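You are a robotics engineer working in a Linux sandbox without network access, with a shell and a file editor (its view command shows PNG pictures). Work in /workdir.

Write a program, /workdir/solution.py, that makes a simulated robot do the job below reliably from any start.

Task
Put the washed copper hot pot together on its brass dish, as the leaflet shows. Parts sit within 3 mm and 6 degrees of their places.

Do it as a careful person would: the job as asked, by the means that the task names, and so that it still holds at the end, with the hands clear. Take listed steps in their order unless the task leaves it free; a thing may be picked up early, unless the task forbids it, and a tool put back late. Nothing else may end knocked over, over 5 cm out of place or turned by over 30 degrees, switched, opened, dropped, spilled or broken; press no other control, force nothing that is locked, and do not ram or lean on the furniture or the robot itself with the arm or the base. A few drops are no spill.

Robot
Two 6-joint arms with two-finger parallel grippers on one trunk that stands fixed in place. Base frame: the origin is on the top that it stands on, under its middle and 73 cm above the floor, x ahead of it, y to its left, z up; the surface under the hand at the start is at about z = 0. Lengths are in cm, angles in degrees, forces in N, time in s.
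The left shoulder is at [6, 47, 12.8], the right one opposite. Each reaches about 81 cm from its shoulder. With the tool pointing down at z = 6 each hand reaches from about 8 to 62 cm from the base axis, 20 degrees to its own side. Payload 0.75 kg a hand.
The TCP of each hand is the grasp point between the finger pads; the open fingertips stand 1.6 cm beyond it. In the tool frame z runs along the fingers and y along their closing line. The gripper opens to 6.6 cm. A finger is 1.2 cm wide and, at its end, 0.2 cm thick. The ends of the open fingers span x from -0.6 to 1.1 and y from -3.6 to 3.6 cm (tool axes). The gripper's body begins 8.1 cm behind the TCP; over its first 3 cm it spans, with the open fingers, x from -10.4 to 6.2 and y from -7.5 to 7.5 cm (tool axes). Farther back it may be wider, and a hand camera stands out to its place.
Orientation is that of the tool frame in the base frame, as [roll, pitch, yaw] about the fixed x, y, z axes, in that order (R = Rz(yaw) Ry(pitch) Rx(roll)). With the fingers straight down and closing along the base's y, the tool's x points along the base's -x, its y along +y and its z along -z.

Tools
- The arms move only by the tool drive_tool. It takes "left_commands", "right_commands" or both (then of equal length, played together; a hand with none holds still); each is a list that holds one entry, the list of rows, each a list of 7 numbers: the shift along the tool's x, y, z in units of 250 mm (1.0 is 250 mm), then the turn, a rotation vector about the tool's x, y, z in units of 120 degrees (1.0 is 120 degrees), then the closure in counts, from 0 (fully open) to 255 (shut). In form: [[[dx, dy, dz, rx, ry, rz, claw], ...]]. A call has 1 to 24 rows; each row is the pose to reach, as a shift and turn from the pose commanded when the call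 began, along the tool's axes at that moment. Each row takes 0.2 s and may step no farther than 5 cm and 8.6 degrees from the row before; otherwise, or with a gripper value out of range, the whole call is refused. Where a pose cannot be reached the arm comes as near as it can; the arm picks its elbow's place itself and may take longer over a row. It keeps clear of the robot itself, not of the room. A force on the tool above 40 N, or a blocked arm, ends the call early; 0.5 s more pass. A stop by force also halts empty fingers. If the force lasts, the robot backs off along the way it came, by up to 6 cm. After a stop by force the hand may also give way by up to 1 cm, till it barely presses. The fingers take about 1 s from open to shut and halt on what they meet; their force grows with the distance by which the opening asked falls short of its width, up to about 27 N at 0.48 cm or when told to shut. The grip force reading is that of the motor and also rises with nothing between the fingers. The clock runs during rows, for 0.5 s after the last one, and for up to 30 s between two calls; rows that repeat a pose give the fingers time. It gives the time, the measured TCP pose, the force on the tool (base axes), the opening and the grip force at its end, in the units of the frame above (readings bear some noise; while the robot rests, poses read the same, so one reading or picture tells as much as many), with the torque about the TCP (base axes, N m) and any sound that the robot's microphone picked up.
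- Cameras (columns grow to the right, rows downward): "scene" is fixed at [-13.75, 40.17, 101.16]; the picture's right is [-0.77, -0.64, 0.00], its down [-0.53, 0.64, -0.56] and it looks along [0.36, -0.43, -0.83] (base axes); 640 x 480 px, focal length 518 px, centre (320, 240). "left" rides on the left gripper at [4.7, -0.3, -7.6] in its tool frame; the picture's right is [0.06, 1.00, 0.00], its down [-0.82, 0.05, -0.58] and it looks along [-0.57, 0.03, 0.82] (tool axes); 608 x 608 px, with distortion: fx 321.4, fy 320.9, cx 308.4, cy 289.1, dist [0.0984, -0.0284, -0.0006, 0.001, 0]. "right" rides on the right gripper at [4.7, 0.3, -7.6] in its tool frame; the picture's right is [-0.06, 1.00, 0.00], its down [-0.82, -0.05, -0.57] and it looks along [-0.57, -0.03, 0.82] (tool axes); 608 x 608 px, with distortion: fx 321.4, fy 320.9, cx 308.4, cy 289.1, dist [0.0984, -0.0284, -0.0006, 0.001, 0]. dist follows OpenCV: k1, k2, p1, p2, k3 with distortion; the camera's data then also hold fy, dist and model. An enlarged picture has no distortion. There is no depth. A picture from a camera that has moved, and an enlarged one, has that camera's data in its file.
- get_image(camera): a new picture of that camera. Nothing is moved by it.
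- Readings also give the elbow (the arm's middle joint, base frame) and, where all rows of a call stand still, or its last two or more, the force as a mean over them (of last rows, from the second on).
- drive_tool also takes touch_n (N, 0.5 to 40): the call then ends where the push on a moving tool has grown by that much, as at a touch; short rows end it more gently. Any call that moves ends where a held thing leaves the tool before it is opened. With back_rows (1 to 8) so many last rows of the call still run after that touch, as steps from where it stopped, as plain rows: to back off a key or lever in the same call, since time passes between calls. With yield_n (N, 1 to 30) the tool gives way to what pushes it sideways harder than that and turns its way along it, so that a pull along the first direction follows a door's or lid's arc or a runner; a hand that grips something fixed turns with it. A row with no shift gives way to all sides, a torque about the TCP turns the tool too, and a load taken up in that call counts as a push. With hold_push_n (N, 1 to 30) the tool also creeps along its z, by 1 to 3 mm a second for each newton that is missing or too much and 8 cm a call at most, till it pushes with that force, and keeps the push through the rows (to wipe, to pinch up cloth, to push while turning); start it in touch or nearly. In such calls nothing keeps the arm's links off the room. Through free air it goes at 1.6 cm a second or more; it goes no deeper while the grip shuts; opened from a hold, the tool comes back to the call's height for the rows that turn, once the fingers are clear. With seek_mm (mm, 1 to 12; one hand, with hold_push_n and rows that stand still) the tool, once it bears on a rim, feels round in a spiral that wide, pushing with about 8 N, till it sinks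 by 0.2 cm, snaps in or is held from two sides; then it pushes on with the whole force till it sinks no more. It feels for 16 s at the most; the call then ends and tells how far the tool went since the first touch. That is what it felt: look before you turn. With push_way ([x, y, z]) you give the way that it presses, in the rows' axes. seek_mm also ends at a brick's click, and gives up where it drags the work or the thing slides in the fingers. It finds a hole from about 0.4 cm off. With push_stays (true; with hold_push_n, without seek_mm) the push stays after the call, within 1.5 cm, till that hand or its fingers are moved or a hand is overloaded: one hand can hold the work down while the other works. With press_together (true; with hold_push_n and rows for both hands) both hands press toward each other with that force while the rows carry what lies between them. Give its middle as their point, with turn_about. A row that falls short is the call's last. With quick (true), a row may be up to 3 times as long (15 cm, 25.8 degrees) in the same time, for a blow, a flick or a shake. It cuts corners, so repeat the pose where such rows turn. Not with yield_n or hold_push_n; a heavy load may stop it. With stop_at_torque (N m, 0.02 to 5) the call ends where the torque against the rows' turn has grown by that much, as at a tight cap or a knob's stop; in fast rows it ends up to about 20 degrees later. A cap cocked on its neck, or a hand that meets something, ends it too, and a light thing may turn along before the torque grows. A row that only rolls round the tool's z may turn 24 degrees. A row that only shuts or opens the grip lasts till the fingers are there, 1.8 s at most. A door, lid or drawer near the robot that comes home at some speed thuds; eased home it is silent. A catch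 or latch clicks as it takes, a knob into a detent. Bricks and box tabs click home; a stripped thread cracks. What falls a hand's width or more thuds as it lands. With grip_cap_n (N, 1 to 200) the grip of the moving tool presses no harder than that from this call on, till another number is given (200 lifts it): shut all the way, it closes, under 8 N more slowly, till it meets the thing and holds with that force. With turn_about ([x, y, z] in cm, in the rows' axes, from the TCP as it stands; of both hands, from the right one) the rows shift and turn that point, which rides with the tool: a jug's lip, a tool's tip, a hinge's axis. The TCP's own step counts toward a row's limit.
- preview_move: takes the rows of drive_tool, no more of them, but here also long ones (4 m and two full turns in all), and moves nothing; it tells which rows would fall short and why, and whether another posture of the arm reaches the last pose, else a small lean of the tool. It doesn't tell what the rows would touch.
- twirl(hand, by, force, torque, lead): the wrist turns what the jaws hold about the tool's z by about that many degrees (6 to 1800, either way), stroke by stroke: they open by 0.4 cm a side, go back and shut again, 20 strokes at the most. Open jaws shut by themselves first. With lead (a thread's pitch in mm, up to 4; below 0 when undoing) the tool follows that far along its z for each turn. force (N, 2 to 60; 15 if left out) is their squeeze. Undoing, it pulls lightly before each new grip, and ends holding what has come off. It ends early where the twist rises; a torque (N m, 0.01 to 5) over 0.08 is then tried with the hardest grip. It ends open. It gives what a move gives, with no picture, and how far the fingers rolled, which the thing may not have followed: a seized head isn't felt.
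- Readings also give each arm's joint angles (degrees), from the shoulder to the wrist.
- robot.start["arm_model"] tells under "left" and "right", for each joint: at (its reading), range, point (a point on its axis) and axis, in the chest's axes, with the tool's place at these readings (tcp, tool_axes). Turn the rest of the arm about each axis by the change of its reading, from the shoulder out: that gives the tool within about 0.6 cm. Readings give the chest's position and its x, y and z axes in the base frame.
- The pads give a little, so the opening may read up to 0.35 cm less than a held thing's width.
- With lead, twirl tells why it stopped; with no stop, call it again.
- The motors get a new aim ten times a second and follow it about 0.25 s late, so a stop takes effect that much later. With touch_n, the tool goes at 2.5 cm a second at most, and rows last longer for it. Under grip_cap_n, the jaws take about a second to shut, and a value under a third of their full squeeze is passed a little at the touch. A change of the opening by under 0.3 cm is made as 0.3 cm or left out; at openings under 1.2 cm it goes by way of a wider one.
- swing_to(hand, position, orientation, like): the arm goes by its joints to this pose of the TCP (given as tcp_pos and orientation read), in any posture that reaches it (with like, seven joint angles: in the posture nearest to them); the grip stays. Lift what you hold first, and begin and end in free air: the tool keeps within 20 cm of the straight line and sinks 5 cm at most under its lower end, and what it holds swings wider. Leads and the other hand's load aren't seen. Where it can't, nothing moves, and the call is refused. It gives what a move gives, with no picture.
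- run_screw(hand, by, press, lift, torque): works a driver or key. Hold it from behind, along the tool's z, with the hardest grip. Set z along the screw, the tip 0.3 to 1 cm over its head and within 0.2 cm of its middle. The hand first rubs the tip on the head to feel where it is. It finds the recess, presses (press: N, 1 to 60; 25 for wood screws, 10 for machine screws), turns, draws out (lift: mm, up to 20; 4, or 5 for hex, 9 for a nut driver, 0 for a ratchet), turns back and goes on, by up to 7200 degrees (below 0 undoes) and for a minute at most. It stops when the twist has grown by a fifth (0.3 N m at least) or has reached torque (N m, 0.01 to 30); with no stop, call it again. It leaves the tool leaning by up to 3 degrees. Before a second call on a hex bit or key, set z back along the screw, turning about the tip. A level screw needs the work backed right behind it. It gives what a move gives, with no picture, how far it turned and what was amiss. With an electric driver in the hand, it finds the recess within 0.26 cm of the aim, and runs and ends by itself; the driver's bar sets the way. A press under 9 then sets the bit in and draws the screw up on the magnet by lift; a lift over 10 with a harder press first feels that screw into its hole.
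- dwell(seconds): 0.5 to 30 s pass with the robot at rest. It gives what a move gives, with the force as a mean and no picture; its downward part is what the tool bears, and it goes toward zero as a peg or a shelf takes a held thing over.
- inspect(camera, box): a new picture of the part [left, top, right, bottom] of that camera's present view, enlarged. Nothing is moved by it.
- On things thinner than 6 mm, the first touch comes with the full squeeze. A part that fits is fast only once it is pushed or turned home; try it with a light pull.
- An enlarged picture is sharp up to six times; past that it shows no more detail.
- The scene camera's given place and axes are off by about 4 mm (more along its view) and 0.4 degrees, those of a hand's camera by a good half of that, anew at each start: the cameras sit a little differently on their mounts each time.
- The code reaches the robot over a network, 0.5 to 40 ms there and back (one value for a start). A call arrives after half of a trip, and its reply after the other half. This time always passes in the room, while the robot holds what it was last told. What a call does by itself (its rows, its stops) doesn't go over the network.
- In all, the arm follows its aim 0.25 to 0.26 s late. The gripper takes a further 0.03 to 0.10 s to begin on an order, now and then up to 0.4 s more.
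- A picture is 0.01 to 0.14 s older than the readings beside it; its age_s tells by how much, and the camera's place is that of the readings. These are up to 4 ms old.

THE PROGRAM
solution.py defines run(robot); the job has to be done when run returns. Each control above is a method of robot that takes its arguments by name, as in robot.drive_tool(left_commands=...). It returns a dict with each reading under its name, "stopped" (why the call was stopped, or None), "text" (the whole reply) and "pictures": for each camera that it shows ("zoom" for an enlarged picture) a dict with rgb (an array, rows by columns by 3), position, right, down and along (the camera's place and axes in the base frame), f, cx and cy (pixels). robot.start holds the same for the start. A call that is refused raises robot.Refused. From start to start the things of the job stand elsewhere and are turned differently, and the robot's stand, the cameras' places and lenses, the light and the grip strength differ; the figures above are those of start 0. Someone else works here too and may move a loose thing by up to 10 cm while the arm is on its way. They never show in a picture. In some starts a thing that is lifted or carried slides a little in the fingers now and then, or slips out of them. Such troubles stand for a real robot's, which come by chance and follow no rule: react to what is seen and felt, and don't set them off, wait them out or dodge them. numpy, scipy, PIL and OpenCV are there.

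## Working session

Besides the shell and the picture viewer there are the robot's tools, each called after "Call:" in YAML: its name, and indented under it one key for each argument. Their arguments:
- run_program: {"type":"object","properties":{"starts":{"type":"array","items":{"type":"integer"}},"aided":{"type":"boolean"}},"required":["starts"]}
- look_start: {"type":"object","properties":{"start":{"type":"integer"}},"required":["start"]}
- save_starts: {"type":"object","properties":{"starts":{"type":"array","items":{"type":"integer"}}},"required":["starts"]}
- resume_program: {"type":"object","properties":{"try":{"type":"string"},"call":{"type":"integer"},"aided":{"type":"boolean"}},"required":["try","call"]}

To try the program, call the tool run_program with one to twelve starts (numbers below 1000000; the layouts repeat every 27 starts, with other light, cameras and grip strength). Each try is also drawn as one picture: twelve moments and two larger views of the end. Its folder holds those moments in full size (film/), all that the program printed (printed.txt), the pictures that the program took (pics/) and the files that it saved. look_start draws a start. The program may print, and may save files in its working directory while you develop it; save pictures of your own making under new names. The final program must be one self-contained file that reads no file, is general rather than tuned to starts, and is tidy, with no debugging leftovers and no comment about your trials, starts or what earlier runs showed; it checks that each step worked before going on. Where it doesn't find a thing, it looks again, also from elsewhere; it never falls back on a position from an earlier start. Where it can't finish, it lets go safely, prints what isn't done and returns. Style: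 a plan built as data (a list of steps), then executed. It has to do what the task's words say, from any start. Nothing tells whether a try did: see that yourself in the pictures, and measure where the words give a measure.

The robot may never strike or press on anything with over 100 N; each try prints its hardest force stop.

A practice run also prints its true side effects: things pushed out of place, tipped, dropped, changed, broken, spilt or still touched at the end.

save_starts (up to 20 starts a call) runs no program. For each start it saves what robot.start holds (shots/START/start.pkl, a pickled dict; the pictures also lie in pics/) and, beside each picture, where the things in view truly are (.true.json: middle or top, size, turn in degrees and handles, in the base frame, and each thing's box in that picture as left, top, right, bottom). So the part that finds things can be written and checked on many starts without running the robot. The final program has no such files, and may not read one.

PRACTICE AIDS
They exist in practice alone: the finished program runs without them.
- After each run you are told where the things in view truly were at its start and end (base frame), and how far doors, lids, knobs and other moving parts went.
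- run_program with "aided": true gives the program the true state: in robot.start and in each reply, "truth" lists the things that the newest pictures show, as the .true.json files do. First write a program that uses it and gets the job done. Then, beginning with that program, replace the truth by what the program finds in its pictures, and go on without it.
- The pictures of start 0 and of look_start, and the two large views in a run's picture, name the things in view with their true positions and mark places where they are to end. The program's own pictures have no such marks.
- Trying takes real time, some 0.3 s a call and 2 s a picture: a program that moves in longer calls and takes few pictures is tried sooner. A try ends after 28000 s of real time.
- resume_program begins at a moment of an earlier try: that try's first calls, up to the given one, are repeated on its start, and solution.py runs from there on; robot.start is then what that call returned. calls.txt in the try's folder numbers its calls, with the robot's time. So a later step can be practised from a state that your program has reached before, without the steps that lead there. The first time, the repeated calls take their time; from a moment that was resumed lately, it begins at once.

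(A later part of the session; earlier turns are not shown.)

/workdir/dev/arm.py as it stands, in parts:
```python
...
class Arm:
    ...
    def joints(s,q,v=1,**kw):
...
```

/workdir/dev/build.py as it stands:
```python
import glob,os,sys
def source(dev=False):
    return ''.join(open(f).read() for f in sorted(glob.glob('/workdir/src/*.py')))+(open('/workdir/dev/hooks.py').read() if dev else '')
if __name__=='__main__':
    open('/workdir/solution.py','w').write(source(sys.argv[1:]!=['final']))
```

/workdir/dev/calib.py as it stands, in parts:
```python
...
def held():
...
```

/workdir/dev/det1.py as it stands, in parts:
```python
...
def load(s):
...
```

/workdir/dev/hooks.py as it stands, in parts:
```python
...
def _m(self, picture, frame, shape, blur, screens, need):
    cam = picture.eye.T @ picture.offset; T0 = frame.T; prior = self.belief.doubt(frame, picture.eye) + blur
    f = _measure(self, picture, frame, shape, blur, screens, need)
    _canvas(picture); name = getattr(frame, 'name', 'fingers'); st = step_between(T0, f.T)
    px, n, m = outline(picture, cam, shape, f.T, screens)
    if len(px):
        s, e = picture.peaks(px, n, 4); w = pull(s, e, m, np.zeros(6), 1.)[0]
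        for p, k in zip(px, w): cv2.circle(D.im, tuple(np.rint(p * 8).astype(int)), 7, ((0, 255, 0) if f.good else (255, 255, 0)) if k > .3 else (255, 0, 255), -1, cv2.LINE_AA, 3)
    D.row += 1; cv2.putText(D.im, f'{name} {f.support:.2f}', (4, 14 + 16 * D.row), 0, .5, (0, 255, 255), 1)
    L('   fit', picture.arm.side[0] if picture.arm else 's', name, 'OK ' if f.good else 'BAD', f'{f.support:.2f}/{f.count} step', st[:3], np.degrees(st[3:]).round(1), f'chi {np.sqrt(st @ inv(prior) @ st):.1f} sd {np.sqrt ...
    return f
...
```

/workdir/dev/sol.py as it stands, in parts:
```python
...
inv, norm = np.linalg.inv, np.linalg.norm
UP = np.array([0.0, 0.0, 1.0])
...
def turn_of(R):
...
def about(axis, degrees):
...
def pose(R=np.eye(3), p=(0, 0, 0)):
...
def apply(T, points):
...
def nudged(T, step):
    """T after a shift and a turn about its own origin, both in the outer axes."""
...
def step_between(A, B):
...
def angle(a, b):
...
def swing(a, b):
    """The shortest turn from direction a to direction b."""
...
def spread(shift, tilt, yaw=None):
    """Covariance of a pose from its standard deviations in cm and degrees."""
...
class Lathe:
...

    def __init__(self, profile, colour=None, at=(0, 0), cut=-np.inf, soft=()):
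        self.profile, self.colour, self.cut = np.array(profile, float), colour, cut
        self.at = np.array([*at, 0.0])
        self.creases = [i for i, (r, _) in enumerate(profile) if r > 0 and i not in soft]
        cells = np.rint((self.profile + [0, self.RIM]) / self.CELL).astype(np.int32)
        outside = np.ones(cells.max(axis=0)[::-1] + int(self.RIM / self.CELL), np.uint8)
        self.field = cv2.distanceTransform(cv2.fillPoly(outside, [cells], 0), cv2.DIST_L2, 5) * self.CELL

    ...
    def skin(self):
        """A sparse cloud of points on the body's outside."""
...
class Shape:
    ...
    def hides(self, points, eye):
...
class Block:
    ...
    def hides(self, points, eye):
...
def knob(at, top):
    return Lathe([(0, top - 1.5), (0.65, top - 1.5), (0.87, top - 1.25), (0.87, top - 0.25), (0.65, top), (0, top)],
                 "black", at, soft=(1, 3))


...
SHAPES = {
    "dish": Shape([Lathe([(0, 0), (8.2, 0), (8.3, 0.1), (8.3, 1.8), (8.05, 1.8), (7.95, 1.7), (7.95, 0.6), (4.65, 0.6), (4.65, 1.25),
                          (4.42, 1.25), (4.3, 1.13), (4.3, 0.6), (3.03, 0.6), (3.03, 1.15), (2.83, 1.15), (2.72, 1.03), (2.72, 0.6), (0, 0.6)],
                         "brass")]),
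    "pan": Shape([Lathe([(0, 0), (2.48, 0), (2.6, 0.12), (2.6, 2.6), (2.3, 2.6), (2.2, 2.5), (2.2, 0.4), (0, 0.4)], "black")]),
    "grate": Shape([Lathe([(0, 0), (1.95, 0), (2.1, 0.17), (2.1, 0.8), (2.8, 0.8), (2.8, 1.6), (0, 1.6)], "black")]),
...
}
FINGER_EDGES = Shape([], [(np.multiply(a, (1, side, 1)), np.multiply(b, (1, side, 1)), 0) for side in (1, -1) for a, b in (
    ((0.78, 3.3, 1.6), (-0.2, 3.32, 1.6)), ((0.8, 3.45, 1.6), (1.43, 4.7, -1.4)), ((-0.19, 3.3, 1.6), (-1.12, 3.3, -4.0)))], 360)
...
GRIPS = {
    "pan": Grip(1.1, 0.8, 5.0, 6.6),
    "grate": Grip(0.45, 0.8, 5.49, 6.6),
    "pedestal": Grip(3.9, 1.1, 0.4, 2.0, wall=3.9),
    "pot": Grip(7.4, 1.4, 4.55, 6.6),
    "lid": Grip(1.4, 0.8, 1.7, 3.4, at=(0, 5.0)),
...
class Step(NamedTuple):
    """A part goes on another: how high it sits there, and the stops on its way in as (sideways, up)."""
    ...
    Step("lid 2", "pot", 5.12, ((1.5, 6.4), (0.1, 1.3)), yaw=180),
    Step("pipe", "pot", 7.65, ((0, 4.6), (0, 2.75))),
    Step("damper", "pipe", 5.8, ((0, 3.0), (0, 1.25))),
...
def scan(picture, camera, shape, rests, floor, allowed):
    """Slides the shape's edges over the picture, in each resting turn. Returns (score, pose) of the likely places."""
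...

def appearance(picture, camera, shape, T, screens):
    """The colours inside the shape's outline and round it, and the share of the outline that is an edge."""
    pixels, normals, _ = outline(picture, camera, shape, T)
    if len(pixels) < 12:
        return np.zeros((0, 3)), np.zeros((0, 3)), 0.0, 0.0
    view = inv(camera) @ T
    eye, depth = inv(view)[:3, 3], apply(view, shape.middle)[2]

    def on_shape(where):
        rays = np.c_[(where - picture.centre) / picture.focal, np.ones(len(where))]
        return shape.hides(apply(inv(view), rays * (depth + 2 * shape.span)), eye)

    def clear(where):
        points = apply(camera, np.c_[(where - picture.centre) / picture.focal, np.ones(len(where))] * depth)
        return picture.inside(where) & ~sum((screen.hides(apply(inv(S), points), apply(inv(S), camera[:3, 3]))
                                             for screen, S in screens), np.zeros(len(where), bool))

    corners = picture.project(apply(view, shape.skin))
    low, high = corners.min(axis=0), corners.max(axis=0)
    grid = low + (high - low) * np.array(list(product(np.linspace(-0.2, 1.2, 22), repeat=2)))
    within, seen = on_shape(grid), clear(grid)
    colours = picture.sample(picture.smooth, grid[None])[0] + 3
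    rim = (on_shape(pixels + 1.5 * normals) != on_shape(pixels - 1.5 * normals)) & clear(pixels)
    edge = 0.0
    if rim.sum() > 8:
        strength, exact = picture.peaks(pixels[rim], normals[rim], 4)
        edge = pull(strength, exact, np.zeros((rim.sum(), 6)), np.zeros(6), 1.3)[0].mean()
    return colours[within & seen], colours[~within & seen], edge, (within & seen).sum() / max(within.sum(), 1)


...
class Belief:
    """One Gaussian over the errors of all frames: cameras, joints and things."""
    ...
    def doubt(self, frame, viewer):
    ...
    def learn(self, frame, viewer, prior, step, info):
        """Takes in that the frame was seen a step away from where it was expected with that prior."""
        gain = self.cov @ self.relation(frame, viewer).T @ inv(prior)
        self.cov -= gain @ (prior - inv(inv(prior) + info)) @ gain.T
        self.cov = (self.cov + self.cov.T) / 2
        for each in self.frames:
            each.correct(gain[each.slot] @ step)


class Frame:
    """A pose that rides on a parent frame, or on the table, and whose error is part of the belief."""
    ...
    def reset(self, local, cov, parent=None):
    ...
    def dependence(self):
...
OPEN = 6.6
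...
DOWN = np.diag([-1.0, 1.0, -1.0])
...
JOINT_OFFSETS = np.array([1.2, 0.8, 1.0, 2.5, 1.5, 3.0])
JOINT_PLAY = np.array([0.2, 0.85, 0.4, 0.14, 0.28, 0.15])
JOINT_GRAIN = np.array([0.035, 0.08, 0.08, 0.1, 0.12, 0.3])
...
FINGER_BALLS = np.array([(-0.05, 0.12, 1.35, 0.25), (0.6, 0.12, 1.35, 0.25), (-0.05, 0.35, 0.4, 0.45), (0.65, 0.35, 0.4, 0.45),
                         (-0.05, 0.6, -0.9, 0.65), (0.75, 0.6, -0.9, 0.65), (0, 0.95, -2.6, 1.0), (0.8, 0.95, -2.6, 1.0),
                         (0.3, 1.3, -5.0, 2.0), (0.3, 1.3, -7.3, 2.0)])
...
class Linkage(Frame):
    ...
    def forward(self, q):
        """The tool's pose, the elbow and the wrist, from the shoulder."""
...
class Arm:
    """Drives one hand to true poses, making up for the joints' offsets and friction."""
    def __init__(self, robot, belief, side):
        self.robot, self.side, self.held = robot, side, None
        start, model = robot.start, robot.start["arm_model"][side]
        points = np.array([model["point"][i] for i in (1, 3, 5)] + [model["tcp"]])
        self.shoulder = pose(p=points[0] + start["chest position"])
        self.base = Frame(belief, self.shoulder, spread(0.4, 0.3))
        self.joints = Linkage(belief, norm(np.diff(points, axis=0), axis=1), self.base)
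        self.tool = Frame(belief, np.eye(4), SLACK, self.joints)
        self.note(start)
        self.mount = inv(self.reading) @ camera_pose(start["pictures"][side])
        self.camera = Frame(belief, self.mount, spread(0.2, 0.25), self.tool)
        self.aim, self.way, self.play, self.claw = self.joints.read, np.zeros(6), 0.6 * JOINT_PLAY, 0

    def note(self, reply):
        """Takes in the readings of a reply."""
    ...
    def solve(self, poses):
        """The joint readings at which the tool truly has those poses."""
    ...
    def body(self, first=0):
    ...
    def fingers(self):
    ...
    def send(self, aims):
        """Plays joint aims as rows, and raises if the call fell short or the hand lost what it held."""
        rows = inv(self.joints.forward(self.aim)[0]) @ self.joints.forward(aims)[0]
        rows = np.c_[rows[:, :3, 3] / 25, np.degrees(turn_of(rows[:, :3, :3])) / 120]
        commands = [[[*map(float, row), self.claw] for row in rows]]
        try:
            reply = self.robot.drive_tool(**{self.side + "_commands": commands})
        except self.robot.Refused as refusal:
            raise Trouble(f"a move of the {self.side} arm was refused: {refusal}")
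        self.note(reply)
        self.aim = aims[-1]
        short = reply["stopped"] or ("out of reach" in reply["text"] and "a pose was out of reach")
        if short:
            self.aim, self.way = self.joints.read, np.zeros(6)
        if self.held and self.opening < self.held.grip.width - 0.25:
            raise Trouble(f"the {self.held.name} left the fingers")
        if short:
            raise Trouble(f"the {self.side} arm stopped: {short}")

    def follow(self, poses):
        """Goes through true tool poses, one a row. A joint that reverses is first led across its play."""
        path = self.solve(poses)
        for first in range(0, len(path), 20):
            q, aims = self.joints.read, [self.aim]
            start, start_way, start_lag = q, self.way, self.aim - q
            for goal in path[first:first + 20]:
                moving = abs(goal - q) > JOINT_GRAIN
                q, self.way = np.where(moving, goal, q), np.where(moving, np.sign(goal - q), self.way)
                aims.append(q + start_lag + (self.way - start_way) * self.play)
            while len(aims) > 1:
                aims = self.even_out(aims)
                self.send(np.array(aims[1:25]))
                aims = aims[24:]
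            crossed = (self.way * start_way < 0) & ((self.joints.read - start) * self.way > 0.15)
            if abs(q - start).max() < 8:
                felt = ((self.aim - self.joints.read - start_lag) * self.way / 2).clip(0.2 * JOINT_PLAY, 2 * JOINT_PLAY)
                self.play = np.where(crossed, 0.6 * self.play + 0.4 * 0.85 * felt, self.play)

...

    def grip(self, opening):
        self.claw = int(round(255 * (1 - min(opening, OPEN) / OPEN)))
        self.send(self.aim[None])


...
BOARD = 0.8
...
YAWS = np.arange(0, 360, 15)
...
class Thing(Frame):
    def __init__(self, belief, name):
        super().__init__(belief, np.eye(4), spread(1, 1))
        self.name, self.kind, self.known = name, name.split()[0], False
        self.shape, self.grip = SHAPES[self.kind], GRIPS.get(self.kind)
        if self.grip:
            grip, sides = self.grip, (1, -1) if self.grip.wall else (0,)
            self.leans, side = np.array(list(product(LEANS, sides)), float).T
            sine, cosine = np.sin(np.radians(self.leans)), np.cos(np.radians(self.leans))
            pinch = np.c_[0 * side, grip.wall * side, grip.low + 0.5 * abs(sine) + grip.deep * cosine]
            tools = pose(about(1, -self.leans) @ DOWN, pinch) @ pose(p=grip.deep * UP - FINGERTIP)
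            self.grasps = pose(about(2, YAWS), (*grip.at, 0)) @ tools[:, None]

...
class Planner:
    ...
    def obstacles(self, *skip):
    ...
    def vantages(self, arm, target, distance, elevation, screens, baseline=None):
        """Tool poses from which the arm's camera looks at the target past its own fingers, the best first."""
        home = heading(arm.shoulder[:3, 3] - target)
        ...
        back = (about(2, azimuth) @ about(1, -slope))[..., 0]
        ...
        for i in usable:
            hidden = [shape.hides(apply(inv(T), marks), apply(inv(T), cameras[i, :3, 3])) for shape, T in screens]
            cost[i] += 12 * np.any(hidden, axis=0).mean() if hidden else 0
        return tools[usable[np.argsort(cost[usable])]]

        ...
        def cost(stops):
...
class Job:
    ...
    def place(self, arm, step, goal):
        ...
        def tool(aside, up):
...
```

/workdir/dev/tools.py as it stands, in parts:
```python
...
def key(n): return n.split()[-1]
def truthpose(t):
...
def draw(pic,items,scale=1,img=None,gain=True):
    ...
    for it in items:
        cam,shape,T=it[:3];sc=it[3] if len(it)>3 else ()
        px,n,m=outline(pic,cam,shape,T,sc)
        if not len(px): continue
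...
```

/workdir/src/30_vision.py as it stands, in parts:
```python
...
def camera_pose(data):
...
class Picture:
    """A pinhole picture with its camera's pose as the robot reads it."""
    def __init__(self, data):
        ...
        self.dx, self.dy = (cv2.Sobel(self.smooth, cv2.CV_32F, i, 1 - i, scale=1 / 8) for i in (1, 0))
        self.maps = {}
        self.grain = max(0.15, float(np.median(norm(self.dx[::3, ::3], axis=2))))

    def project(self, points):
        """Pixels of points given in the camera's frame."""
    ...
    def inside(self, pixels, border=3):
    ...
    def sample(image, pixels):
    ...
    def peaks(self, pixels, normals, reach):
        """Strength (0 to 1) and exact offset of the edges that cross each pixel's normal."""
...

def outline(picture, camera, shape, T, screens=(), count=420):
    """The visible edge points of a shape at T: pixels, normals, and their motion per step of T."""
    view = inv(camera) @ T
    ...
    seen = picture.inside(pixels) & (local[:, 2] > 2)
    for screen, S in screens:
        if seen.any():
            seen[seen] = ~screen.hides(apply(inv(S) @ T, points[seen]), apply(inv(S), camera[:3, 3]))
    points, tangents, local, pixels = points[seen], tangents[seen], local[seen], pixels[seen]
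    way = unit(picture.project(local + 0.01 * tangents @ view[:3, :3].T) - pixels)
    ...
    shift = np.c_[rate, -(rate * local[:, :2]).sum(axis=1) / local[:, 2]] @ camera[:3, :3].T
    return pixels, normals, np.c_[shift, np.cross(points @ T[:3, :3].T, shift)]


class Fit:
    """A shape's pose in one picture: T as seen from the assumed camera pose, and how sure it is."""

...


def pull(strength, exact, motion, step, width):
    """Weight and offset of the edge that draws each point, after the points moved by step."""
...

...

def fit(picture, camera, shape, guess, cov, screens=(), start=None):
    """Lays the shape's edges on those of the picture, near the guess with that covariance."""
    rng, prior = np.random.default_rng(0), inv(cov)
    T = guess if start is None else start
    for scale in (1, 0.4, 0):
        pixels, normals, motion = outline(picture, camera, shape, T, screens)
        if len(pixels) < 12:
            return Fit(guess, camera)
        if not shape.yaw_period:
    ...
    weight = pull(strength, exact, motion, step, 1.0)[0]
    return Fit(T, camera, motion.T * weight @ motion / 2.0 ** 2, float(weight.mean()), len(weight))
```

```bash
cd /workdir && cat > dev/an3.py <<'E'
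from tools import *
O=pickle.load(open(sorted(glob.glob('runs/*/exp.pkl'))[-1],'rb'))
st=pickle.load(open(glob.glob('runs/*_start111/survey.pkl')[0],'rb'))[0]
class Rb: start=st
arm=Arm(Rb,Belief(),'left');print(arm.joints.lengths)
def cart(a,q):
    A,B=arm.joints.forward(a)[0],arm.joints.forward(q)[0];s=step_between(A,B);R=about(2,-a[0]);return np.r_[R@s[:3],np.degrees(R@s[3:])]
for n,m in dict.fromkeys((o[0],o[1]) for o in O):
    L=np.array([cart(o[2],o[4][-1]) for o in O if o[:2]==(n,m)]);print(n,m,'mean',L.mean(0),'sd',L.std(0))
    if m=='step':
        for k in (0,1):
            L=np.array([cart(o[4][k],o[4][k+1]) for o in O if o[:2]==(n,m)]);print('   more',k,np.sqrt((L**2).mean(0)).round(3))
print({k:v for k,v in st.items() if k.startswith('left')})
E
cd dev && sed -i 's#glob.glob(.runs#glob.glob('"'"'/workdir/runs#g' an3.py && python3 an3.py
```

```text
[30.59 30.   19.97]
far step mean [ 0.05  0.03 -0.42  0.2   0.39  0.02] sd [0.12 0.1  0.55 0.16 0.59 0.13]
   more 0 [0.02 0.03 0.15 0.08 0.17 0.05]
   more 1 [0.02 0.01 0.04 0.1  0.08 0.02]
far d1 mean [ 0.02 -0.02 -0.45  0.15  0.48  0.05] sd [0.05 0.06 0.31 0.06 0.31 0.11]
far d2 mean [ 0.01 -0.03 -0.46  0.12  0.5   0.03] sd [0.06 0.07 0.15 0.06 0.2  0.05]
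far d3 mean [ 0.06  0.05 -0.47  0.11  0.55  0.07] sd [0.05 0.04 0.31 0.06 0.27 0.11]
mid step mean [-0.09 -0.08 -0.16 -0.04  0.07  0.01] sd [0.19 0.1  0.38 0.2  0.51 0.16]
   more 0 [0.05 0.02 0.07 0.05 0.19 0.06]
   more 1 [0.01 0.01 0.01 0.   0.04 0.03]
mid d1 mean [-0.04 -0.06 -0.3  -0.08  0.22 -0.02] sd [0.07 0.03 0.11 0.06 0.12 0.08]
mid d2 mean [-0.08 -0.03 -0.18 -0.11  0.07 -0.02] sd [0.06 0.07 0.09 0.08 0.1  0.09]
mid d3 mean [-0.06 -0.01 -0.26 -0.    0.21 -0.03] sd [0.06 0.05 0.16 0.05 0.21 0.08]
{'left_tcp_pos': [34.81, 5.56, 21.73], 'left_orientation': [179.2, -0.6, 179.7], 'left_wrist_force': [0.5, -0.7, 0.6], 'left_ft_torque': [0.01, 0.02, -0.01], 'left_opening': 6.6, 'left_finger_force': 0.1, 'left_joint angles': [55.2, 34.1, 0.0, 41.7, 0.0, 105.2, 54.8], 'left_elbow': [18.41, 29.21, 34.31]}
```

```bash
cd /workdir && cat > dev/show1.py <<'E'
from det1 import *
ims=[]
for s in map(int,sys.argv[1].split(',')):
    rb,out,U=load(s)
    for i,(k,r) in enumerate(out):
        if k['camera']=='scene' and i in (0,1,3):
            im=list(r['pictures'].values())[0]['rgb'][:,:,::-1];im=(255*(im/255.)**.6).astype(np.uint8);ims.append(cv2.resize(im,(400,300),interpolation=cv2.INTER_AREA))
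cv2.imwrite('/workdir/dev/m1.png',np.vstack([np.hstack(ims[i:i+3]) for i in range(0,len(ims),3)]))
E
export OMP_NUM_THREADS=1; python3 dev/show1.py 100,102,103,107
```

```text
(no output)
```

View /workdir/dev/m1.png

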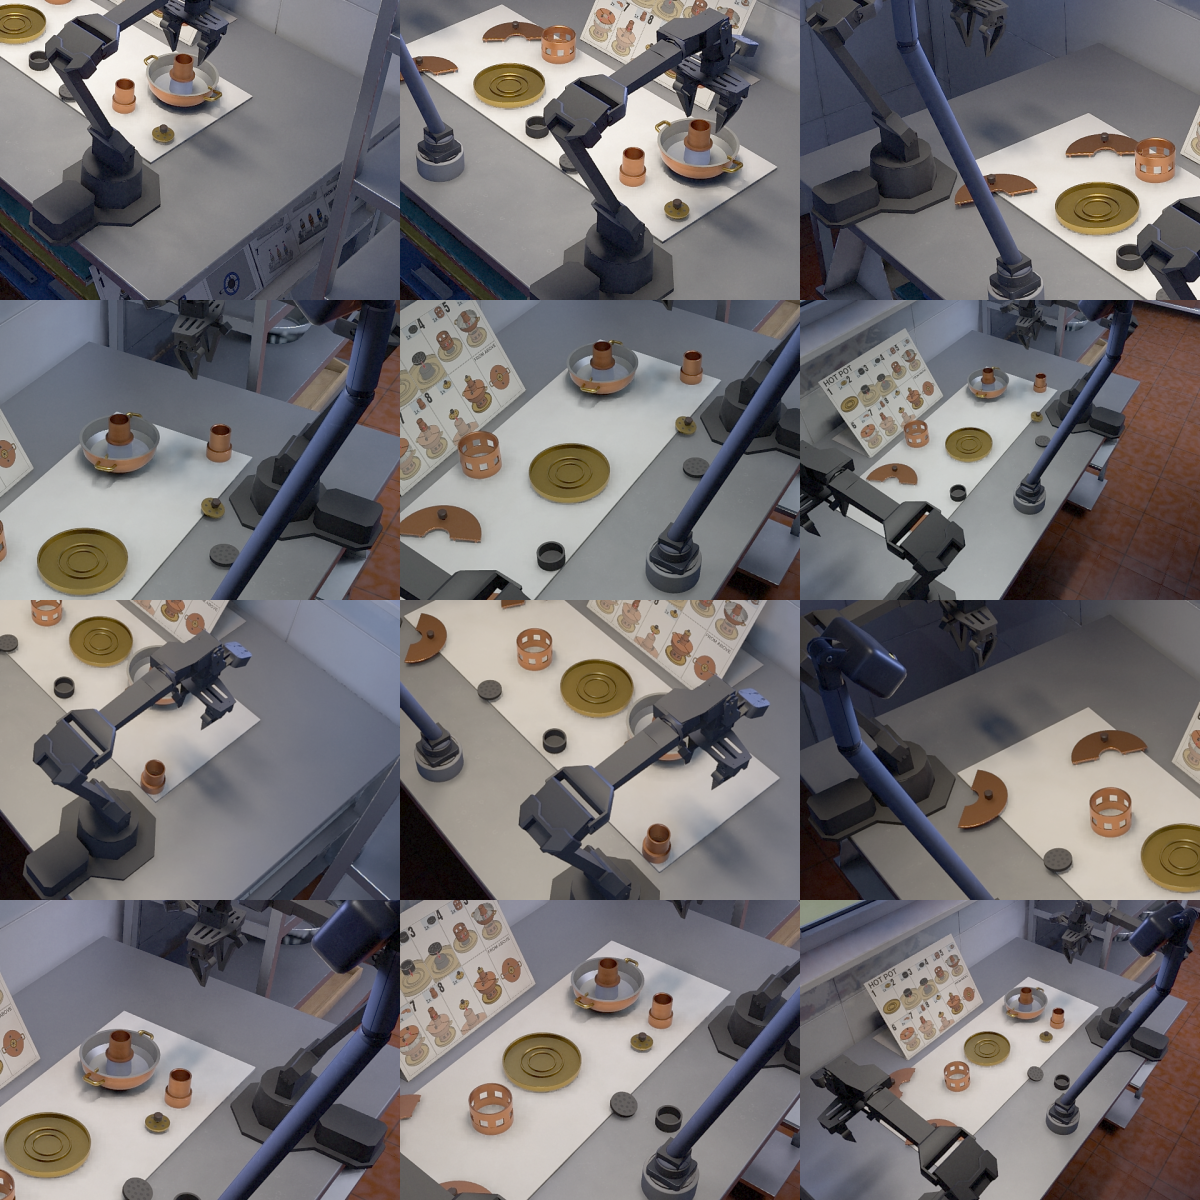

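```bash
cd /workdir && python3 - <<'E'
def sub(p, old, new, count=1):
    s=open(p).read(); assert old in s, (p, old); open(p,'w').write(s.replace(old,new) if count==0 else s.replace(old,new,count))
def between(p, a, b, new):
    s=open(p).read(); i=s.index(a); j=s.index(b,i) if b else len(s); open(p,'w').write(s[:i]+new+s[j:])
# ---- arm
p='src/50_arm.py'
between(p,'JOINT_PLAY =','SLACK =','''JOINT_PLAY = np.array([0.27, 1.6, -0.65, 0.22, 0.45, 0.25])
FADE = (1, 0.85, 0.85, 0.65, 0.65, 0.35, 0.35, 0, 0)
''')
sub(p,"self.aim, self.way, self.play, self.claw = self.joints.read, np.zeros(6), 0.6 * JOINT_PLAY, 0","self.aim, self.sag, self.trials, self.claw = self.joints.read, np.zeros(6), 0, 0")
sub(p,"            self.aim, self.way = self.joints.read, np.zeros(6)\n","            self.aim, self.sag = self.joints.read, np.zeros(6)\n")
sub(p,"        if self.held and self.opening < self.held.grip.width - 0.25:\n","        if self.held and not self.holds(self.held):\n")
between(p,'    def follow(self, poses):','    def grip(self','''    def holds(self, thing):
        return abs(self.opening - thing.grip.width) < 0.3

    @staticmethod
    def effort(steps):
        """The number of brisk rows that steps take."""
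        return np.maximum(norm(steps[..., :3], axis=-1) / 3.0, np.degrees(norm(steps[..., 3:], axis=-1)) / 5.5)

    def play(self, path):
        """Sends joint angles with the sag added, split where a step is too long for one row."""
        aims = np.vstack([self.aim, path + self.sag])
        poses = self.joints.forward(aims)[0]
        counts = np.ceil(self.effort(step_between(poses[:-1], poses[1:])) / 1.5).clip(1).astype(int)
        aims = np.array([a + (b - a) * (k + 1) / n for a, b, n in zip(aims, aims[1:], counts) for k in range(n)])
        for part in np.array_split(aims, -(-len(aims) // 24)):
            self.send(part)

    def follow(self, poses):
        """Goes through true tool poses, one a row."""
        for part in np.array_split(self.solve(poses), -(-len(poses) // 22)):
            self.play(part)
            lag, self.trials = self.aim - self.joints.read, 0
            self.sag = self.sag.clip(lag - abs(JOINT_PLAY), lag + abs(JOINT_PLAY))

    def line(self, goal, pace):
        step = step_between(self.tool.T, goal)
        count = int(self.effort(step) / pace) + 1
        return nudged(self.tool.T, np.outer(np.arange(1, count + 1) / count, step))

    def glide(self, goal, pace):
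        """A slow straight move with a fading tremor, which keeps friction from holding the joints off their aims."""
        path = self.solve(self.line(goal, pace))
        tremor = np.r_[np.ones(len(path) - 1), FADE]
        tremor[-2::-2] *= -1
        self.play(path[np.arange(len(tremor)).clip(0, len(path) - 1)] + np.outer(tremor, JOINT_PLAY))

    def settle(self, goal, point=(0, 0, 0), within=0.1):
        """Closes in on a pose through free air, learning the sag, until that point of the tool is in place."""
        for _ in range(6):
            miss = apply(goal, point) - apply(self.tool.T, point)
            twist = np.degrees(norm(step_between(self.tool.T, goal)[3:]))
            if self.trials and norm(miss[:2]) < within and abs(miss[2]) < 2.5 * within and twist < 0.3 + 5 * within:
                return
            self.glide(goal, 0.25)
            self.trials += 1
            self.sag += (self.aim - self.joints.read - self.sag) / min(self.trials, 2)

    def height_over(self, goal):
        return self.tool.T[2, 3] - goal[2, 3]

''')
# ---- shapes: colour belongs to the shape
p='src/20_shapes.py'
sub(p,"def __init__(self, profile, colour=None, at=(0, 0), cut=-np.inf, soft=()):\n        self.profile, self.colour, self.cut = np.array(profile, float), colour, cut","def __init__(self, profile, at=(0, 0), cut=-np.inf, soft=()):\n        self.profile, self.cut = np.array(profile, float), cut")
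p='src/25_parts.py'
s=open(p).read()
import re
s=s.replace('"black", at, soft','at, soft');s=re.sub(r',\s+"(brass|black|copper)"\)',')',s);s=re.sub(r'"copper", (soft|cut)',r'\1',s)
s=s.replace('Step("pipe", "pot", 7.65, ((0, 4.6), (0, 2.75)))','Step("pipe", "pot", 7.77, ((0, 4.5), (0, 2.7)))')
s=s.replace('''FINGER_EDGES =''','''COLOURS = {"dish": ("brass", 0.6), "pan": ("black", 0.6), "grate": ("black", 0.6), "pedestal": ("copper", 0.45),
           "pot": ("copper", 0.12), "lid": ("copper", 0.55), "pipe": ("copper", 0.6), "damper": ("brass", 0.3)}
FINGER_EDGES =''')
open(p,'w').write(s)
# ---- vision
p='src/30_vision.py'
sub(p,'''        self.maps = {}
''','''        coarse = self.smooth[::4, ::4].reshape(-1, 3) + 3
        self.white = np.median(coarse[coarse.sum(axis=1) >= np.percentile(coarse.sum(axis=1), 65)], axis=0)
        self.maps = {}
''')
sub(p,'''    """The visible edge points of a shape at T: pixels, normals, and their motion per step of T."""''','''    """The visible edge points of a shape at T: pixels, normals, their motion per step of T, and their share."""''')
sub(p,"    return pixels, normals, np.c_[shift, np.cross(points @ T[:3, :3].T, shift)]","    return pixels, normals, np.c_[shift, np.cross(points @ T[:3, :3].T, shift)], seen.sum() / max(len(seen), 1)")
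between(p,'class Fit:','def pull(','''class Fit(NamedTuple):
    """A shape's pose in one picture, as seen from the assumed camera pose."""
    T: np.ndarray
    info: np.ndarray = np.zeros((6, 6))
    support: float = 0.0    # how well its visible edges lie on those of the picture
    count: int = 0          # the number of visible edge points
    share: float = 0.0      # their share of all that face the camera

    def good(self, need=0.3):
        return self.support > need and self.count >= 25


''')
sub(p,"def fit(picture, camera, shape, guess, cov, screens=(), start=None):","def fit(picture, camera, shape, guess, cov, screens=(), scales=(1, 0.4, 0)):")
sub(p,"""    rng, prior = np.random.default_rng(0), inv(cov)
    T = guess if start is None else start
    for scale in (1, 0.4, 0):
        pixels, normals, motion = outline""","""    rng, prior, T = np.random.default_rng(0), inv(cov), guess
    for scale in scales:
        pixels, normals, motion, share = outline""")
sub(p,"return Fit(guess, camera)","return Fit(guess)")
sub(p,"return Fit(T, camera, motion.T * weight @ motion / 2.0 ** 2, float(weight.mean()), len(weight))","return Fit(T, motion.T * weight @ motion / 2.0 ** 2, float(weight.mean()), len(weight), share)")
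p='src/35_search.py'
between(p,'def appearance(',None,'''def likeness(picture, camera, kind, found, screens):
    """From 0 to 1, how surely a fit shows a part of that kind: by its edges, its silhouette and its colour."""
    shape, view = SHAPES[kind], inv(camera) @ found.T
    if found.share < 0.45:
        return 0.0
    eye, depth = inv(view)[:3, 3], apply(view, shape.middle)[2]

    def rays(where):
        return np.c_[(where - picture.centre) / picture.focal, np.ones(len(where))]

    def covered(where):
        return shape.hides(apply(inv(view), rays(where) * (depth + 2 * shape.span)), eye)

    pixels, normals, motion, _ = outline(picture, camera, shape, found.T, screens)
    rim = covered(pixels + 1.5 * normals) != covered(pixels - 1.5 * normals)
    low, high = pixels.min(axis=0, initial=np.inf), pixels.max(axis=0, initial=0)
    if rim.sum() < 10:
        return 0.0
    silhouette = pull(*picture.peaks(pixels[rim], normals[rim], 4), motion[rim], np.zeros(6), 1.3)[0].mean()
    grid = low + (high - low) * np.array(list(product(np.linspace(-0.2, 1.2, 22), repeat=2)))
    grid = grid[picture.inside(grid) & ~screened(apply(camera, rays(grid) * depth), camera[:3, 3], screens)]
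    within = covered(grid)
    if min(within.sum(), (~within).sum()) < 10:
        return 0.0
    tint = np.log((picture.sample(picture.smooth, grid[None])[0] + 3) / picture.white)
    red, yellow, light = tint[:, 0] - tint[:, 1], tint[:, 1] - tint[:, 2], tint.mean(axis=1)
    matches = {"brass": (yellow > 0.3) & (yellow > 1.7 * red), "copper": (red > 0.22) & (yellow < 1.7 * red),
               "black": (np.hypot(red, yellow) < 0.25) & (light < np.percentile(light[~within], 70) - 0.25)}
    colour, expected = COLOURS[kind]
    return (found.support + silhouette) / 2 * min(1, matches[colour][within].mean() / expected)
''')
p='src/30_vision.py'
sub(p,'''def outline(''','''def screened(points, eye, screens):
    """Which points are hidden from the eye by any of those (body, pose)."""
    hidden = np.zeros(len(points), bool)
    for screen, S in screens:
        if not hidden.all():
            hidden[~hidden] = screen.hides(apply(inv(S), points[~hidden]), apply(inv(S), eye))
    return hidden


def outline(''')
sub(p,'''    for screen, S in screens:
        if seen.any():
            seen[seen] = ~screen.hides(apply(inv(S) @ T, points[seen]), apply(inv(S), camera[:3, 3]))
''','''    seen[seen] = ~screened(apply(T, points[seen]), camera[:3, 3], screens)
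''')
p='src/60_world.py'
sub(p,'''            hidden = [shape.hides(apply(inv(T), marks), apply(inv(T), cameras[i, :3, 3])) for shape, T in screens]
            cost[i] += 12 * np.any(hidden, axis=0).mean() if hidden else 0
''','''            cost[i] += 12 * screened(marks, cameras[i, :3, 3], screens).mean()
''')
E
cat > src/70_sight.py <<'E'


# ---------------------------------------------------------------- looking

SURE = 0.52


def rests(kind, fallen):
    """The turns in which a part may rest: standing, leaning on the board's edge, or after a fall."""
    shape = SHAPES[kind]
    if shape.yaw_period:
        return about(2, np.arange(0, shape.yaw_period, 20))
    if fallen:
        return np.vstack([about(2, np.arange(0, 360, 20)) @ about(1, 90), about(2, YAWS[::3]) @ about(1, 24)])
    return about(1, np.array([0, -14, -28])[:1 if shape.radius > 4 else 3])


def on_table(point, margin):
    return -margin - 5 < point[0] < 56 + margin and abs(point[1]) < 78 + margin


class Sight:
    """Takes pictures and brings what they show into the belief. A camera is named by its arm, or None."""

    def __init__(self, robot, belief, planner):
        self.robot, self.belief, self.planner = robot, belief, planner
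        self.scene = Frame(belief, camera_pose(robot.start["pictures"]["scene"]), spread(0.55, 0.4))
        for arm in planner.arms:
            if arm.opening > OPEN - 0.1:
                picture = self.wrap(arm, robot.start["pictures"][arm.side])
                self.measure(picture, arm.tool, FINGER_EDGES, spread(0.02, 0.1), [], need=0.5)

    def wrap(self, arm, data):
        picture = Picture(data)
        read = arm.reading @ arm.mount if arm else camera_pose(self.robot.start["pictures"]["scene"])
        picture.arm, picture.eye, picture.offset = arm, arm.camera if arm else self.scene, inv(read) @ picture.pose
        return picture

    def snap(self, arm, centre=None, radius=0):
        """A picture, enlarged round a sphere if one is given."""
        name = arm.side if arm else "scene"
        lens, box = self.robot.start["pictures"][name], None
        size = np.array(lens["rgb"].shape[1::-1])
        if centre is not None:
            local = apply(inv((arm.camera if arm else self.scene).T), centre)
            ray = local[:2] / max(local[2], 1)
            k1, k2 = lens.get("dist", (0, 0))[:2]
            middle = ray * (1 + k1 * (ray @ ray) + k2 * (ray @ ray) ** 2) * lens["f"] + [lens["cx"], lens["cy"]]
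            half = max(radius / max(local[2], 1) * lens["f"] * np.sqrt(1 + ray @ ray), size.min() / 12)
            if half < 0.36 * size.min() or not arm:
                half = min(half, 0.3 * size.max()) * size / size.max() if not arm else half
                middle = middle.clip(half, size - half)
                box = [float(v) for v in (*(middle - half), *(middle + half))]
        reply = self.robot.inspect(camera=name, box=box) if box else self.robot.get_image(camera=name)
        return self.wrap(arm, reply["pictures"]["zoom" if box else name])

    def screens(self, viewer, *skip):
        """Whatever may stand between that camera and a thing."""
        screens = self.planner.obstacles(*skip)
        for arm in self.planner.arms:
            screens += arm.fingers() + ([] if arm is viewer else [(arm.body(2 * len(FINGER_BALLS)), np.eye(4))])
        return screens

    def measure(self, picture, frame, shape, blur, screens, need=0.3, scales=(1, 0.4, 0)):
        prior = self.belief.doubt(frame, picture.eye) + blur
        found = fit(picture, picture.eye.T @ picture.offset, shape, frame.T, prior, screens, scales)
        if found.good(need):
            self.belief.learn(frame, picture.eye, prior, step_between(frame.T, found.T), found.info)
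        return found

    def track(self, picture, thing, **options):
        """Fits a thing near where it is believed to be."""
        ray = thing.middle - picture.eye.T[:3, 3]
        blur = spread(0.012 + 0.3 * norm(ray) / picture.focal[0], 0.35)
        blur[:3, :3] += np.outer(ray, ray) * (0.02 / thing.shape.radius) ** 2
        return self.measure(picture, thing, thing.shape, blur, self.screens(picture.arm, thing), **options)

    def review(self, picture):
        """Tracks the known things in a picture, those that look largest first. Returns their fits."""
        view = inv(picture.eye.T @ picture.offset)
        places = {thing: apply(view, thing.middle) for thing in self.planner.things.values() if thing.known}
        things = [thing for thing, p in places.items() if 4 < p[2] and picture.inside(picture.project(p), 0)]
        things.sort(key=lambda thing: norm(places[thing]) / thing.shape.radius)
        return {thing: self.track(picture, thing) for thing in things}

    def matches(self, picture, kind, floor, fallen, allowed):
        """(likeness, pose) of the places where the picture may show a part of that kind."""
        camera, shape, screens = picture.eye.T @ picture.offset, SHAPES[kind], self.screens(picture.arm)
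        tried, rated = [], []
        for _, T in scan(picture, camera, shape, rests(kind, fallen), floor, allowed):
            middle = apply(T, shape.middle)
            if len(tried) < 8 and sum(norm(middle - other) < 1.5 for other in tried) < 1 + fallen \
                    and not screened(middle[None] + UP, camera[:3, 3], screens)[0]:
                tried.append(middle)
                found = fit(picture, camera, shape, T, spread((0.4, 0.4, 0.35), 7 if shape.radius < 5 else 2, 12), screens)
                rated.append((likeness(picture, camera, kind, found, screens), found.T))
        return rated

    def discover(self, picture, floor=0.6, fallen=False, allowed=on_table):
        """Takes up the lost things that the picture surely shows, the large ones first."""
        things = list(self.planner.things.values())
        for large in True, False:
            kinds = {thing.kind for thing in things if not thing.known and (thing.shape.radius > 5) == large}
            rated = [(*match, kind) for kind in sorted(kinds) for match in self.matches(picture, kind, floor, fallen, allowed)]
            taken = []
            for score, T, kind in sorted(rated, key=lambda item: -item[0]):
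                thing = next((each for each in things if each.kind == kind and not each.known), None)
                if thing and score > SURE:
                    middle = apply(T, thing.shape.middle)
                    rivals = [each for each in things if each.known and each.parent is None
                              and norm((each.middle - middle)[:2]) < max(each.core, thing.core)]
                    if all(each not in taken and each.core < thing.core for each in rivals):
                        for each in rivals:
                            each.known = False
                        self.adopt(picture, thing, T)
                        taken.append(thing)

    def adopt(self, picture, thing, T):
        cov = spread((8, 8, 0.45), 6 if thing.shape.radius < 5 else 2, 10)
        thing.reset(T, cov)
        thing.known, thing.in_scene = True, picture.arm is None
        self.track(picture, thing, scales=(0, 0))
        if thing.kind == "dish":
            level = pose(p=(*thing.T[:2, 3], BOARD))
            self.belief.constrain(thing, step_between(thing.T, pose(swing(thing.T[:3, 2], UP)) @ pose(thing.T[:3, :3]) + level - np.eye(4)), spread((100, 100, 0.04), 0.15, 100))
E
python3 - <<'E'
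p='/workdir/src/70_sight.py';s=open(p).read()
i=s.index("        if thing.kind == \"dish\":")
s=s[:i]+'''        if thing.kind == "dish":
            tilt = turn_of(swing(thing.T[:3, 2], UP))
            self.belief.impose(thing, np.r_[0, 0, BOARD - thing.T[2, 3], tilt], spread((100, 100, 0.04), 0.15, 1000))
'''
open(p,'w').write(s)
p='/workdir/src/40_belief.py';s=open(p).read()
s=s.replace('''        self.cov -= gain @ (prior - inv(inv(prior) + info)) @ gain.T
        self.cov = (self.cov + self.cov.T) / 2
''','''        self.update(gain, step, prior - inv(inv(prior) + info))

    def impose(self, frame, step, noise):
        """Takes in that the frame lies a step away on the table."""
        H = frame.dependence()
        total = H @ self.cov @ H.T + noise
        self.update(self.cov @ H.T @ inv(total), step, total)

    def update(self, gain, step, shrink):
        self.cov -= gain @ shrink @ gain.T
        self.cov = (self.cov + self.cov.T) / 2
''')
open(p,'w').write(s)
p='/workdir/src/60_world.py';s=open(p).read()
s=s.replace('''        self.name, self.kind, self.known = name, name.split()[0], False
        self.shape, self.grip = SHAPES[self.kind], GRIPS.get(self.kind)
''','''        self.name, self.kind = name, name.split()[0]
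        self.known = self.in_scene = False
        self.shape, self.grip = SHAPES[self.kind], GRIPS.get(self.kind)
        self.core = 0.45 * np.ptp(self.shape.skin[:, 1])
''')
open(p,'w').write(s)
E
cat > dev/det2.py <<'E'
from det1 import *
import sol
def setarm(arm,T):
    arm.note({arm.side+'_orientation':Rotation.from_matrix(T[:3,:3]).as_euler('xyz',degrees=True),arm.side+'_tcp_pos':T[:3,3],arm.side+'_opening':6.6})
if __name__=='__main__':
  rows=[]
  for s in map(int,sys.argv[1].split(',')):
    rb,out,U=load(s);job=Job(rb);t0=time.time()
    for i,(k,r) in enumerate(out):
        arm={'left':job.arms[0],'right':job.arms[1],'scene':None}[k['camera']];data=list(r['pictures'].values())[0]
        for a in job.arms: setarm(a,camera_pose(data)@inv(a.mount) if a is arm else pose(DOWN,a.shoulder[:3,3]+[21,0,13]))
        pic=job.sight.wrap(arm,data)
        for n,sh in SHAPES.items():
            for q,T in job.sight.matches(pic,n,.6,False,on_table):
                near=[(norm((apply(T,sh.middle)-apply(truthpose(t),SHAPES[key(t['name'])].middle))[:2]),key(t['name'])) for t in U];d,m=min(near)
                rows.append(dict(s=s,i=i,n=n,q=q,near=m if d<5 else '-',d=d,cam=k['camera'],p=T[:3,3]))
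    print(s,f'{time.time()-t0:.0f}s',flush=True)
  pickle.dump(rows,open(f'dev/det_{sys.argv[2]}.pkl','wb'))
E
export OMP_NUM_THREADS=1; timeout 560 python3 dev/det2.py 100,101,102,103,104,105,106,107,108,109,110,111 b | tr '\n' ' '
```

```text
100 32s 101 36s 102 32s 103 32s 104 31s 105 33s 106 31s 107 32s 108 33s 109 31s 110 34s 111 34s 
```

```bash
cd /workdir && cat > dev/an4.py <<'E'
import pickle,numpy as np,sys
np.set_printoptions(precision=2,suppress=True,linewidth=200)
rows=pickle.load(open(f'/workdir/dev/det_{sys.argv[1]}.pkl','rb'))
for n in ['dish','pan','grate','pedestal','pot','lid','pipe','damper']:
  for sc in (True,False):
    R=[r for r in rows if r['n']==n and (r['cam']=='scene')==sc];best={}
    for r in R:
        if r['near']==n: best[r['s'],r['i']]=max(best.get((r['s'],r['i']),0),r['q'])
    F=sorted([r for r in R if r['near']!=n],key=lambda r:-r['q'])[:4]
    print(n,'scene' if sc else 'hand',len(best),np.percentile(list(best.values()),[5,15,30,50,90]),'F',[(round(float(r['q']),2),r['near'],r['s'],r['i']) for r in F])
E
python3 dev/an4.py b
```

```text
dish scene 47 [0.57 0.64 0.66 0.69 0.72] F [(0.23, '-', 101, 1), (0.18, '-', 101, 0), (0.18, '-', 101, 2), (0.16, '-', 101, 1)]
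dish hand 26 [0.47 0.57 0.62 0.63 0.67] F [(0.2, '-', 108, 6), (0.17, '-', 108, 6), (0.13, '-', 101, 7), (0.12, '-', 105, 7)]
pan scene 41 [0.63 0.65 0.68 0.7  0.74] F [(0.63, 'grate', 104, 0), (0.61, 'grate', 104, 3), (0.6, 'grate', 110, 0), (0.6, 'grate', 110, 1)]
pan hand 20 [0.15 0.65 0.67 0.77 0.82] F [(0.68, '-', 101, 5), (0.68, '-', 105, 4), (0.65, 'grate', 101, 7), (0.65, 'grate', 100, 4)]
grate scene 36 [0.7  0.72 0.81 0.84 0.89] F [(0.85, 'pan', 108, 3), (0.83, 'pan', 104, 0), (0.82, 'pan', 103, 0), (0.82, 'pan', 108, 2)]
grate hand 21 [0.54 0.58 0.68 0.71 0.86] F [(0.76, 'pan', 102, 4), (0.73, 'pan', 103, 6), (0.72, 'pan', 102, 4), (0.71, '-', 102, 5)]
pedestal scene 42 [0.6  0.63 0.64 0.67 0.7 ] F [(0.44, 'pot', 110, 0), (0.44, 'pot', 110, 1), (0.34, 'pot', 110, 1), (0.32, 'pot', 107, 3)]
pedestal hand 26 [0.46 0.54 0.58 0.59 0.65] F [(0.52, 'pipe', 107, 4), (0.5, '-', 102, 4), (0.49, '-', 102, 7), (0.41, '-', 111, 6)]
pot scene 27 [0.48 0.53 0.56 0.6  0.67] F [(0.39, 'lid', 103, 1), (0.34, '-', 105, 1), (0.31, '-', 105, 0), (0.3, '-', 105, 2)]
pot hand 28 [0.05 0.44 0.5  0.53 0.64] F [(0.32, '-', 101, 4), (0.28, '-', 102, 5), (0.27, '-', 101, 4), (0.26, '-', 102, 7)]
lid scene 30 [0.56 0.61 0.68 0.71 0.79] F [(0.44, '-', 110, 3), (0.39, 'pot', 106, 1), (0.37, '-', 110, 3), (0.37, '-', 101, 3)]
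lid hand 23 [0.54 0.57 0.63 0.66 0.75] F [(0.51, '-', 102, 4), (0.47, '-', 108, 4), (0.46, '-', 101, 4), (0.44, '-', 101, 4)]
pipe scene 35 [0.62 0.66 0.7  0.73 0.78] F [(0.61, 'pot', 110, 1), (0.59, 'pot', 110, 0), (0.54, 'pot', 111, 3), (0.53, '-', 108, 3)]
pipe hand 16 [0.   0.14 0.63 0.66 0.7 ] F [(0.53, 'pedestal', 106, 5), (0.52, '-', 100, 4), (0.51, '-', 100, 4), (0.5, 'pot', 100, 7)]
damper scene 33 [0.52 0.55 0.61 0.64 0.78] F [(0.65, 'dish', 111, 1), (0.59, 'dish', 106, 2), (0.59, 'dish', 105, 2), (0.58, 'dish', 105, 0)]
damper hand 12 [0.   0.35 0.65 0.7  0.74] F [(0.58, 'dish', 106, 6), (0.58, 'dish', 102, 6), (0.58, 'dish', 103, 6), (0.57, 'dish', 100, 4)]
```

```bash
cd /workdir && cat > dev/show2.py <<'E'
from det2 import *
rows=pickle.load(open('/workdir/dev/det_b.pkl','rb'));ims=[]
for spec in sys.argv[1:]:
    n,s,i=spec.split(',');s,i=int(s),int(i);rb,out,U=load(s);job=Job(rb);k,r=out[i]
    arm={'left':job.arms[0],'right':job.arms[1],'scene':None}[k['camera']];data=list(r['pictures'].values())[0]
    for a in job.arms: setarm(a,camera_pose(data)@inv(a.mount) if a is arm else pose(DOWN,a.shoulder[:3,3]+[21,0,13]))
    pic=job.sight.wrap(arm,data);cam=pic.eye.T@pic.offset;p=max([r for r in rows if (r['n'],r['s'],r['i'])==(n,s,i) and r['near']!=n],key=lambda r:r['q'])['p']
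    q,T=min(job.sight.matches(pic,n,.6,False,on_table),key=lambda m:norm(m[1][:3,3]-p));px=outline(pic,cam,SHAPES[n],T)[0]
    c=px.mean(0);h=max(45,np.ptp(px,axis=0).max()*.9);M=np.array([[1,0,h-c[0]],[0,1,h-c[1]]])*150/h
    im=cv2.warpAffine((255*(pic.rgb[:,:,::-1]/255.)**.6).astype(np.uint8),M,(300,300),flags=cv2.INTER_CUBIC)
    for u in px: cv2.circle(im,tuple((M@np.r_[u,1]).astype(int)),1,(0,255,0),-1)
    cv2.putText(im,f'{spec} {q:.2f} z{T[2,3]:.1f} t{angle(T[:3,2],UP):.0f}',(3,15),0,.5,(0,255,255),1);ims.append(im);print(spec,T[:3,3])
cv2.imwrite('/workdir/dev/m1.png',np.vstack([np.hstack(ims[i:i+4]) for i in range(0,len(ims),4)]))
E
export OMP_NUM_THREADS=1; sed -i 's/px,n,m=outline/px,n,m,_=outline/' dev/tools.py; sed -i 's/px, n, m = outline/px, n, m, _ = outline/' dev/hooks.py; python3 dev/show2.py grate,108,3 grate,104,0 grate,102,4 grate,102,5 pan,104,0 pan,101,5 pan,105,4 pan,101,7 pedestal,102,4 lid,102,4 pipe,100,4 pipe,108,3
```

```text
grate,108,3 [19.24 -3.86  1.46]
grate,104,0 [20.06 30.11  1.51]
grate,102,4 [19.27  6.63  0.42]
grate,102,5 [23.17  2.92  0.52]
pan,104,0 [25.5  13.35  1.72]
pan,101,5 [24.19  1.11  0.62]
pan,105,4 [ 25.9  -44.94   0.47]
pan,101,7 [ 25.96 -38.88   1.14]
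pedestal,102,4 [ 29.   -76.42   1.38]
lid,102,4 [ 50.65 -54.35   0.3 ]
pipe,100,4 [ 27.51 -37.14   1.38]
pipe,108,3 [ 38.49 -57.09   0.65]
```

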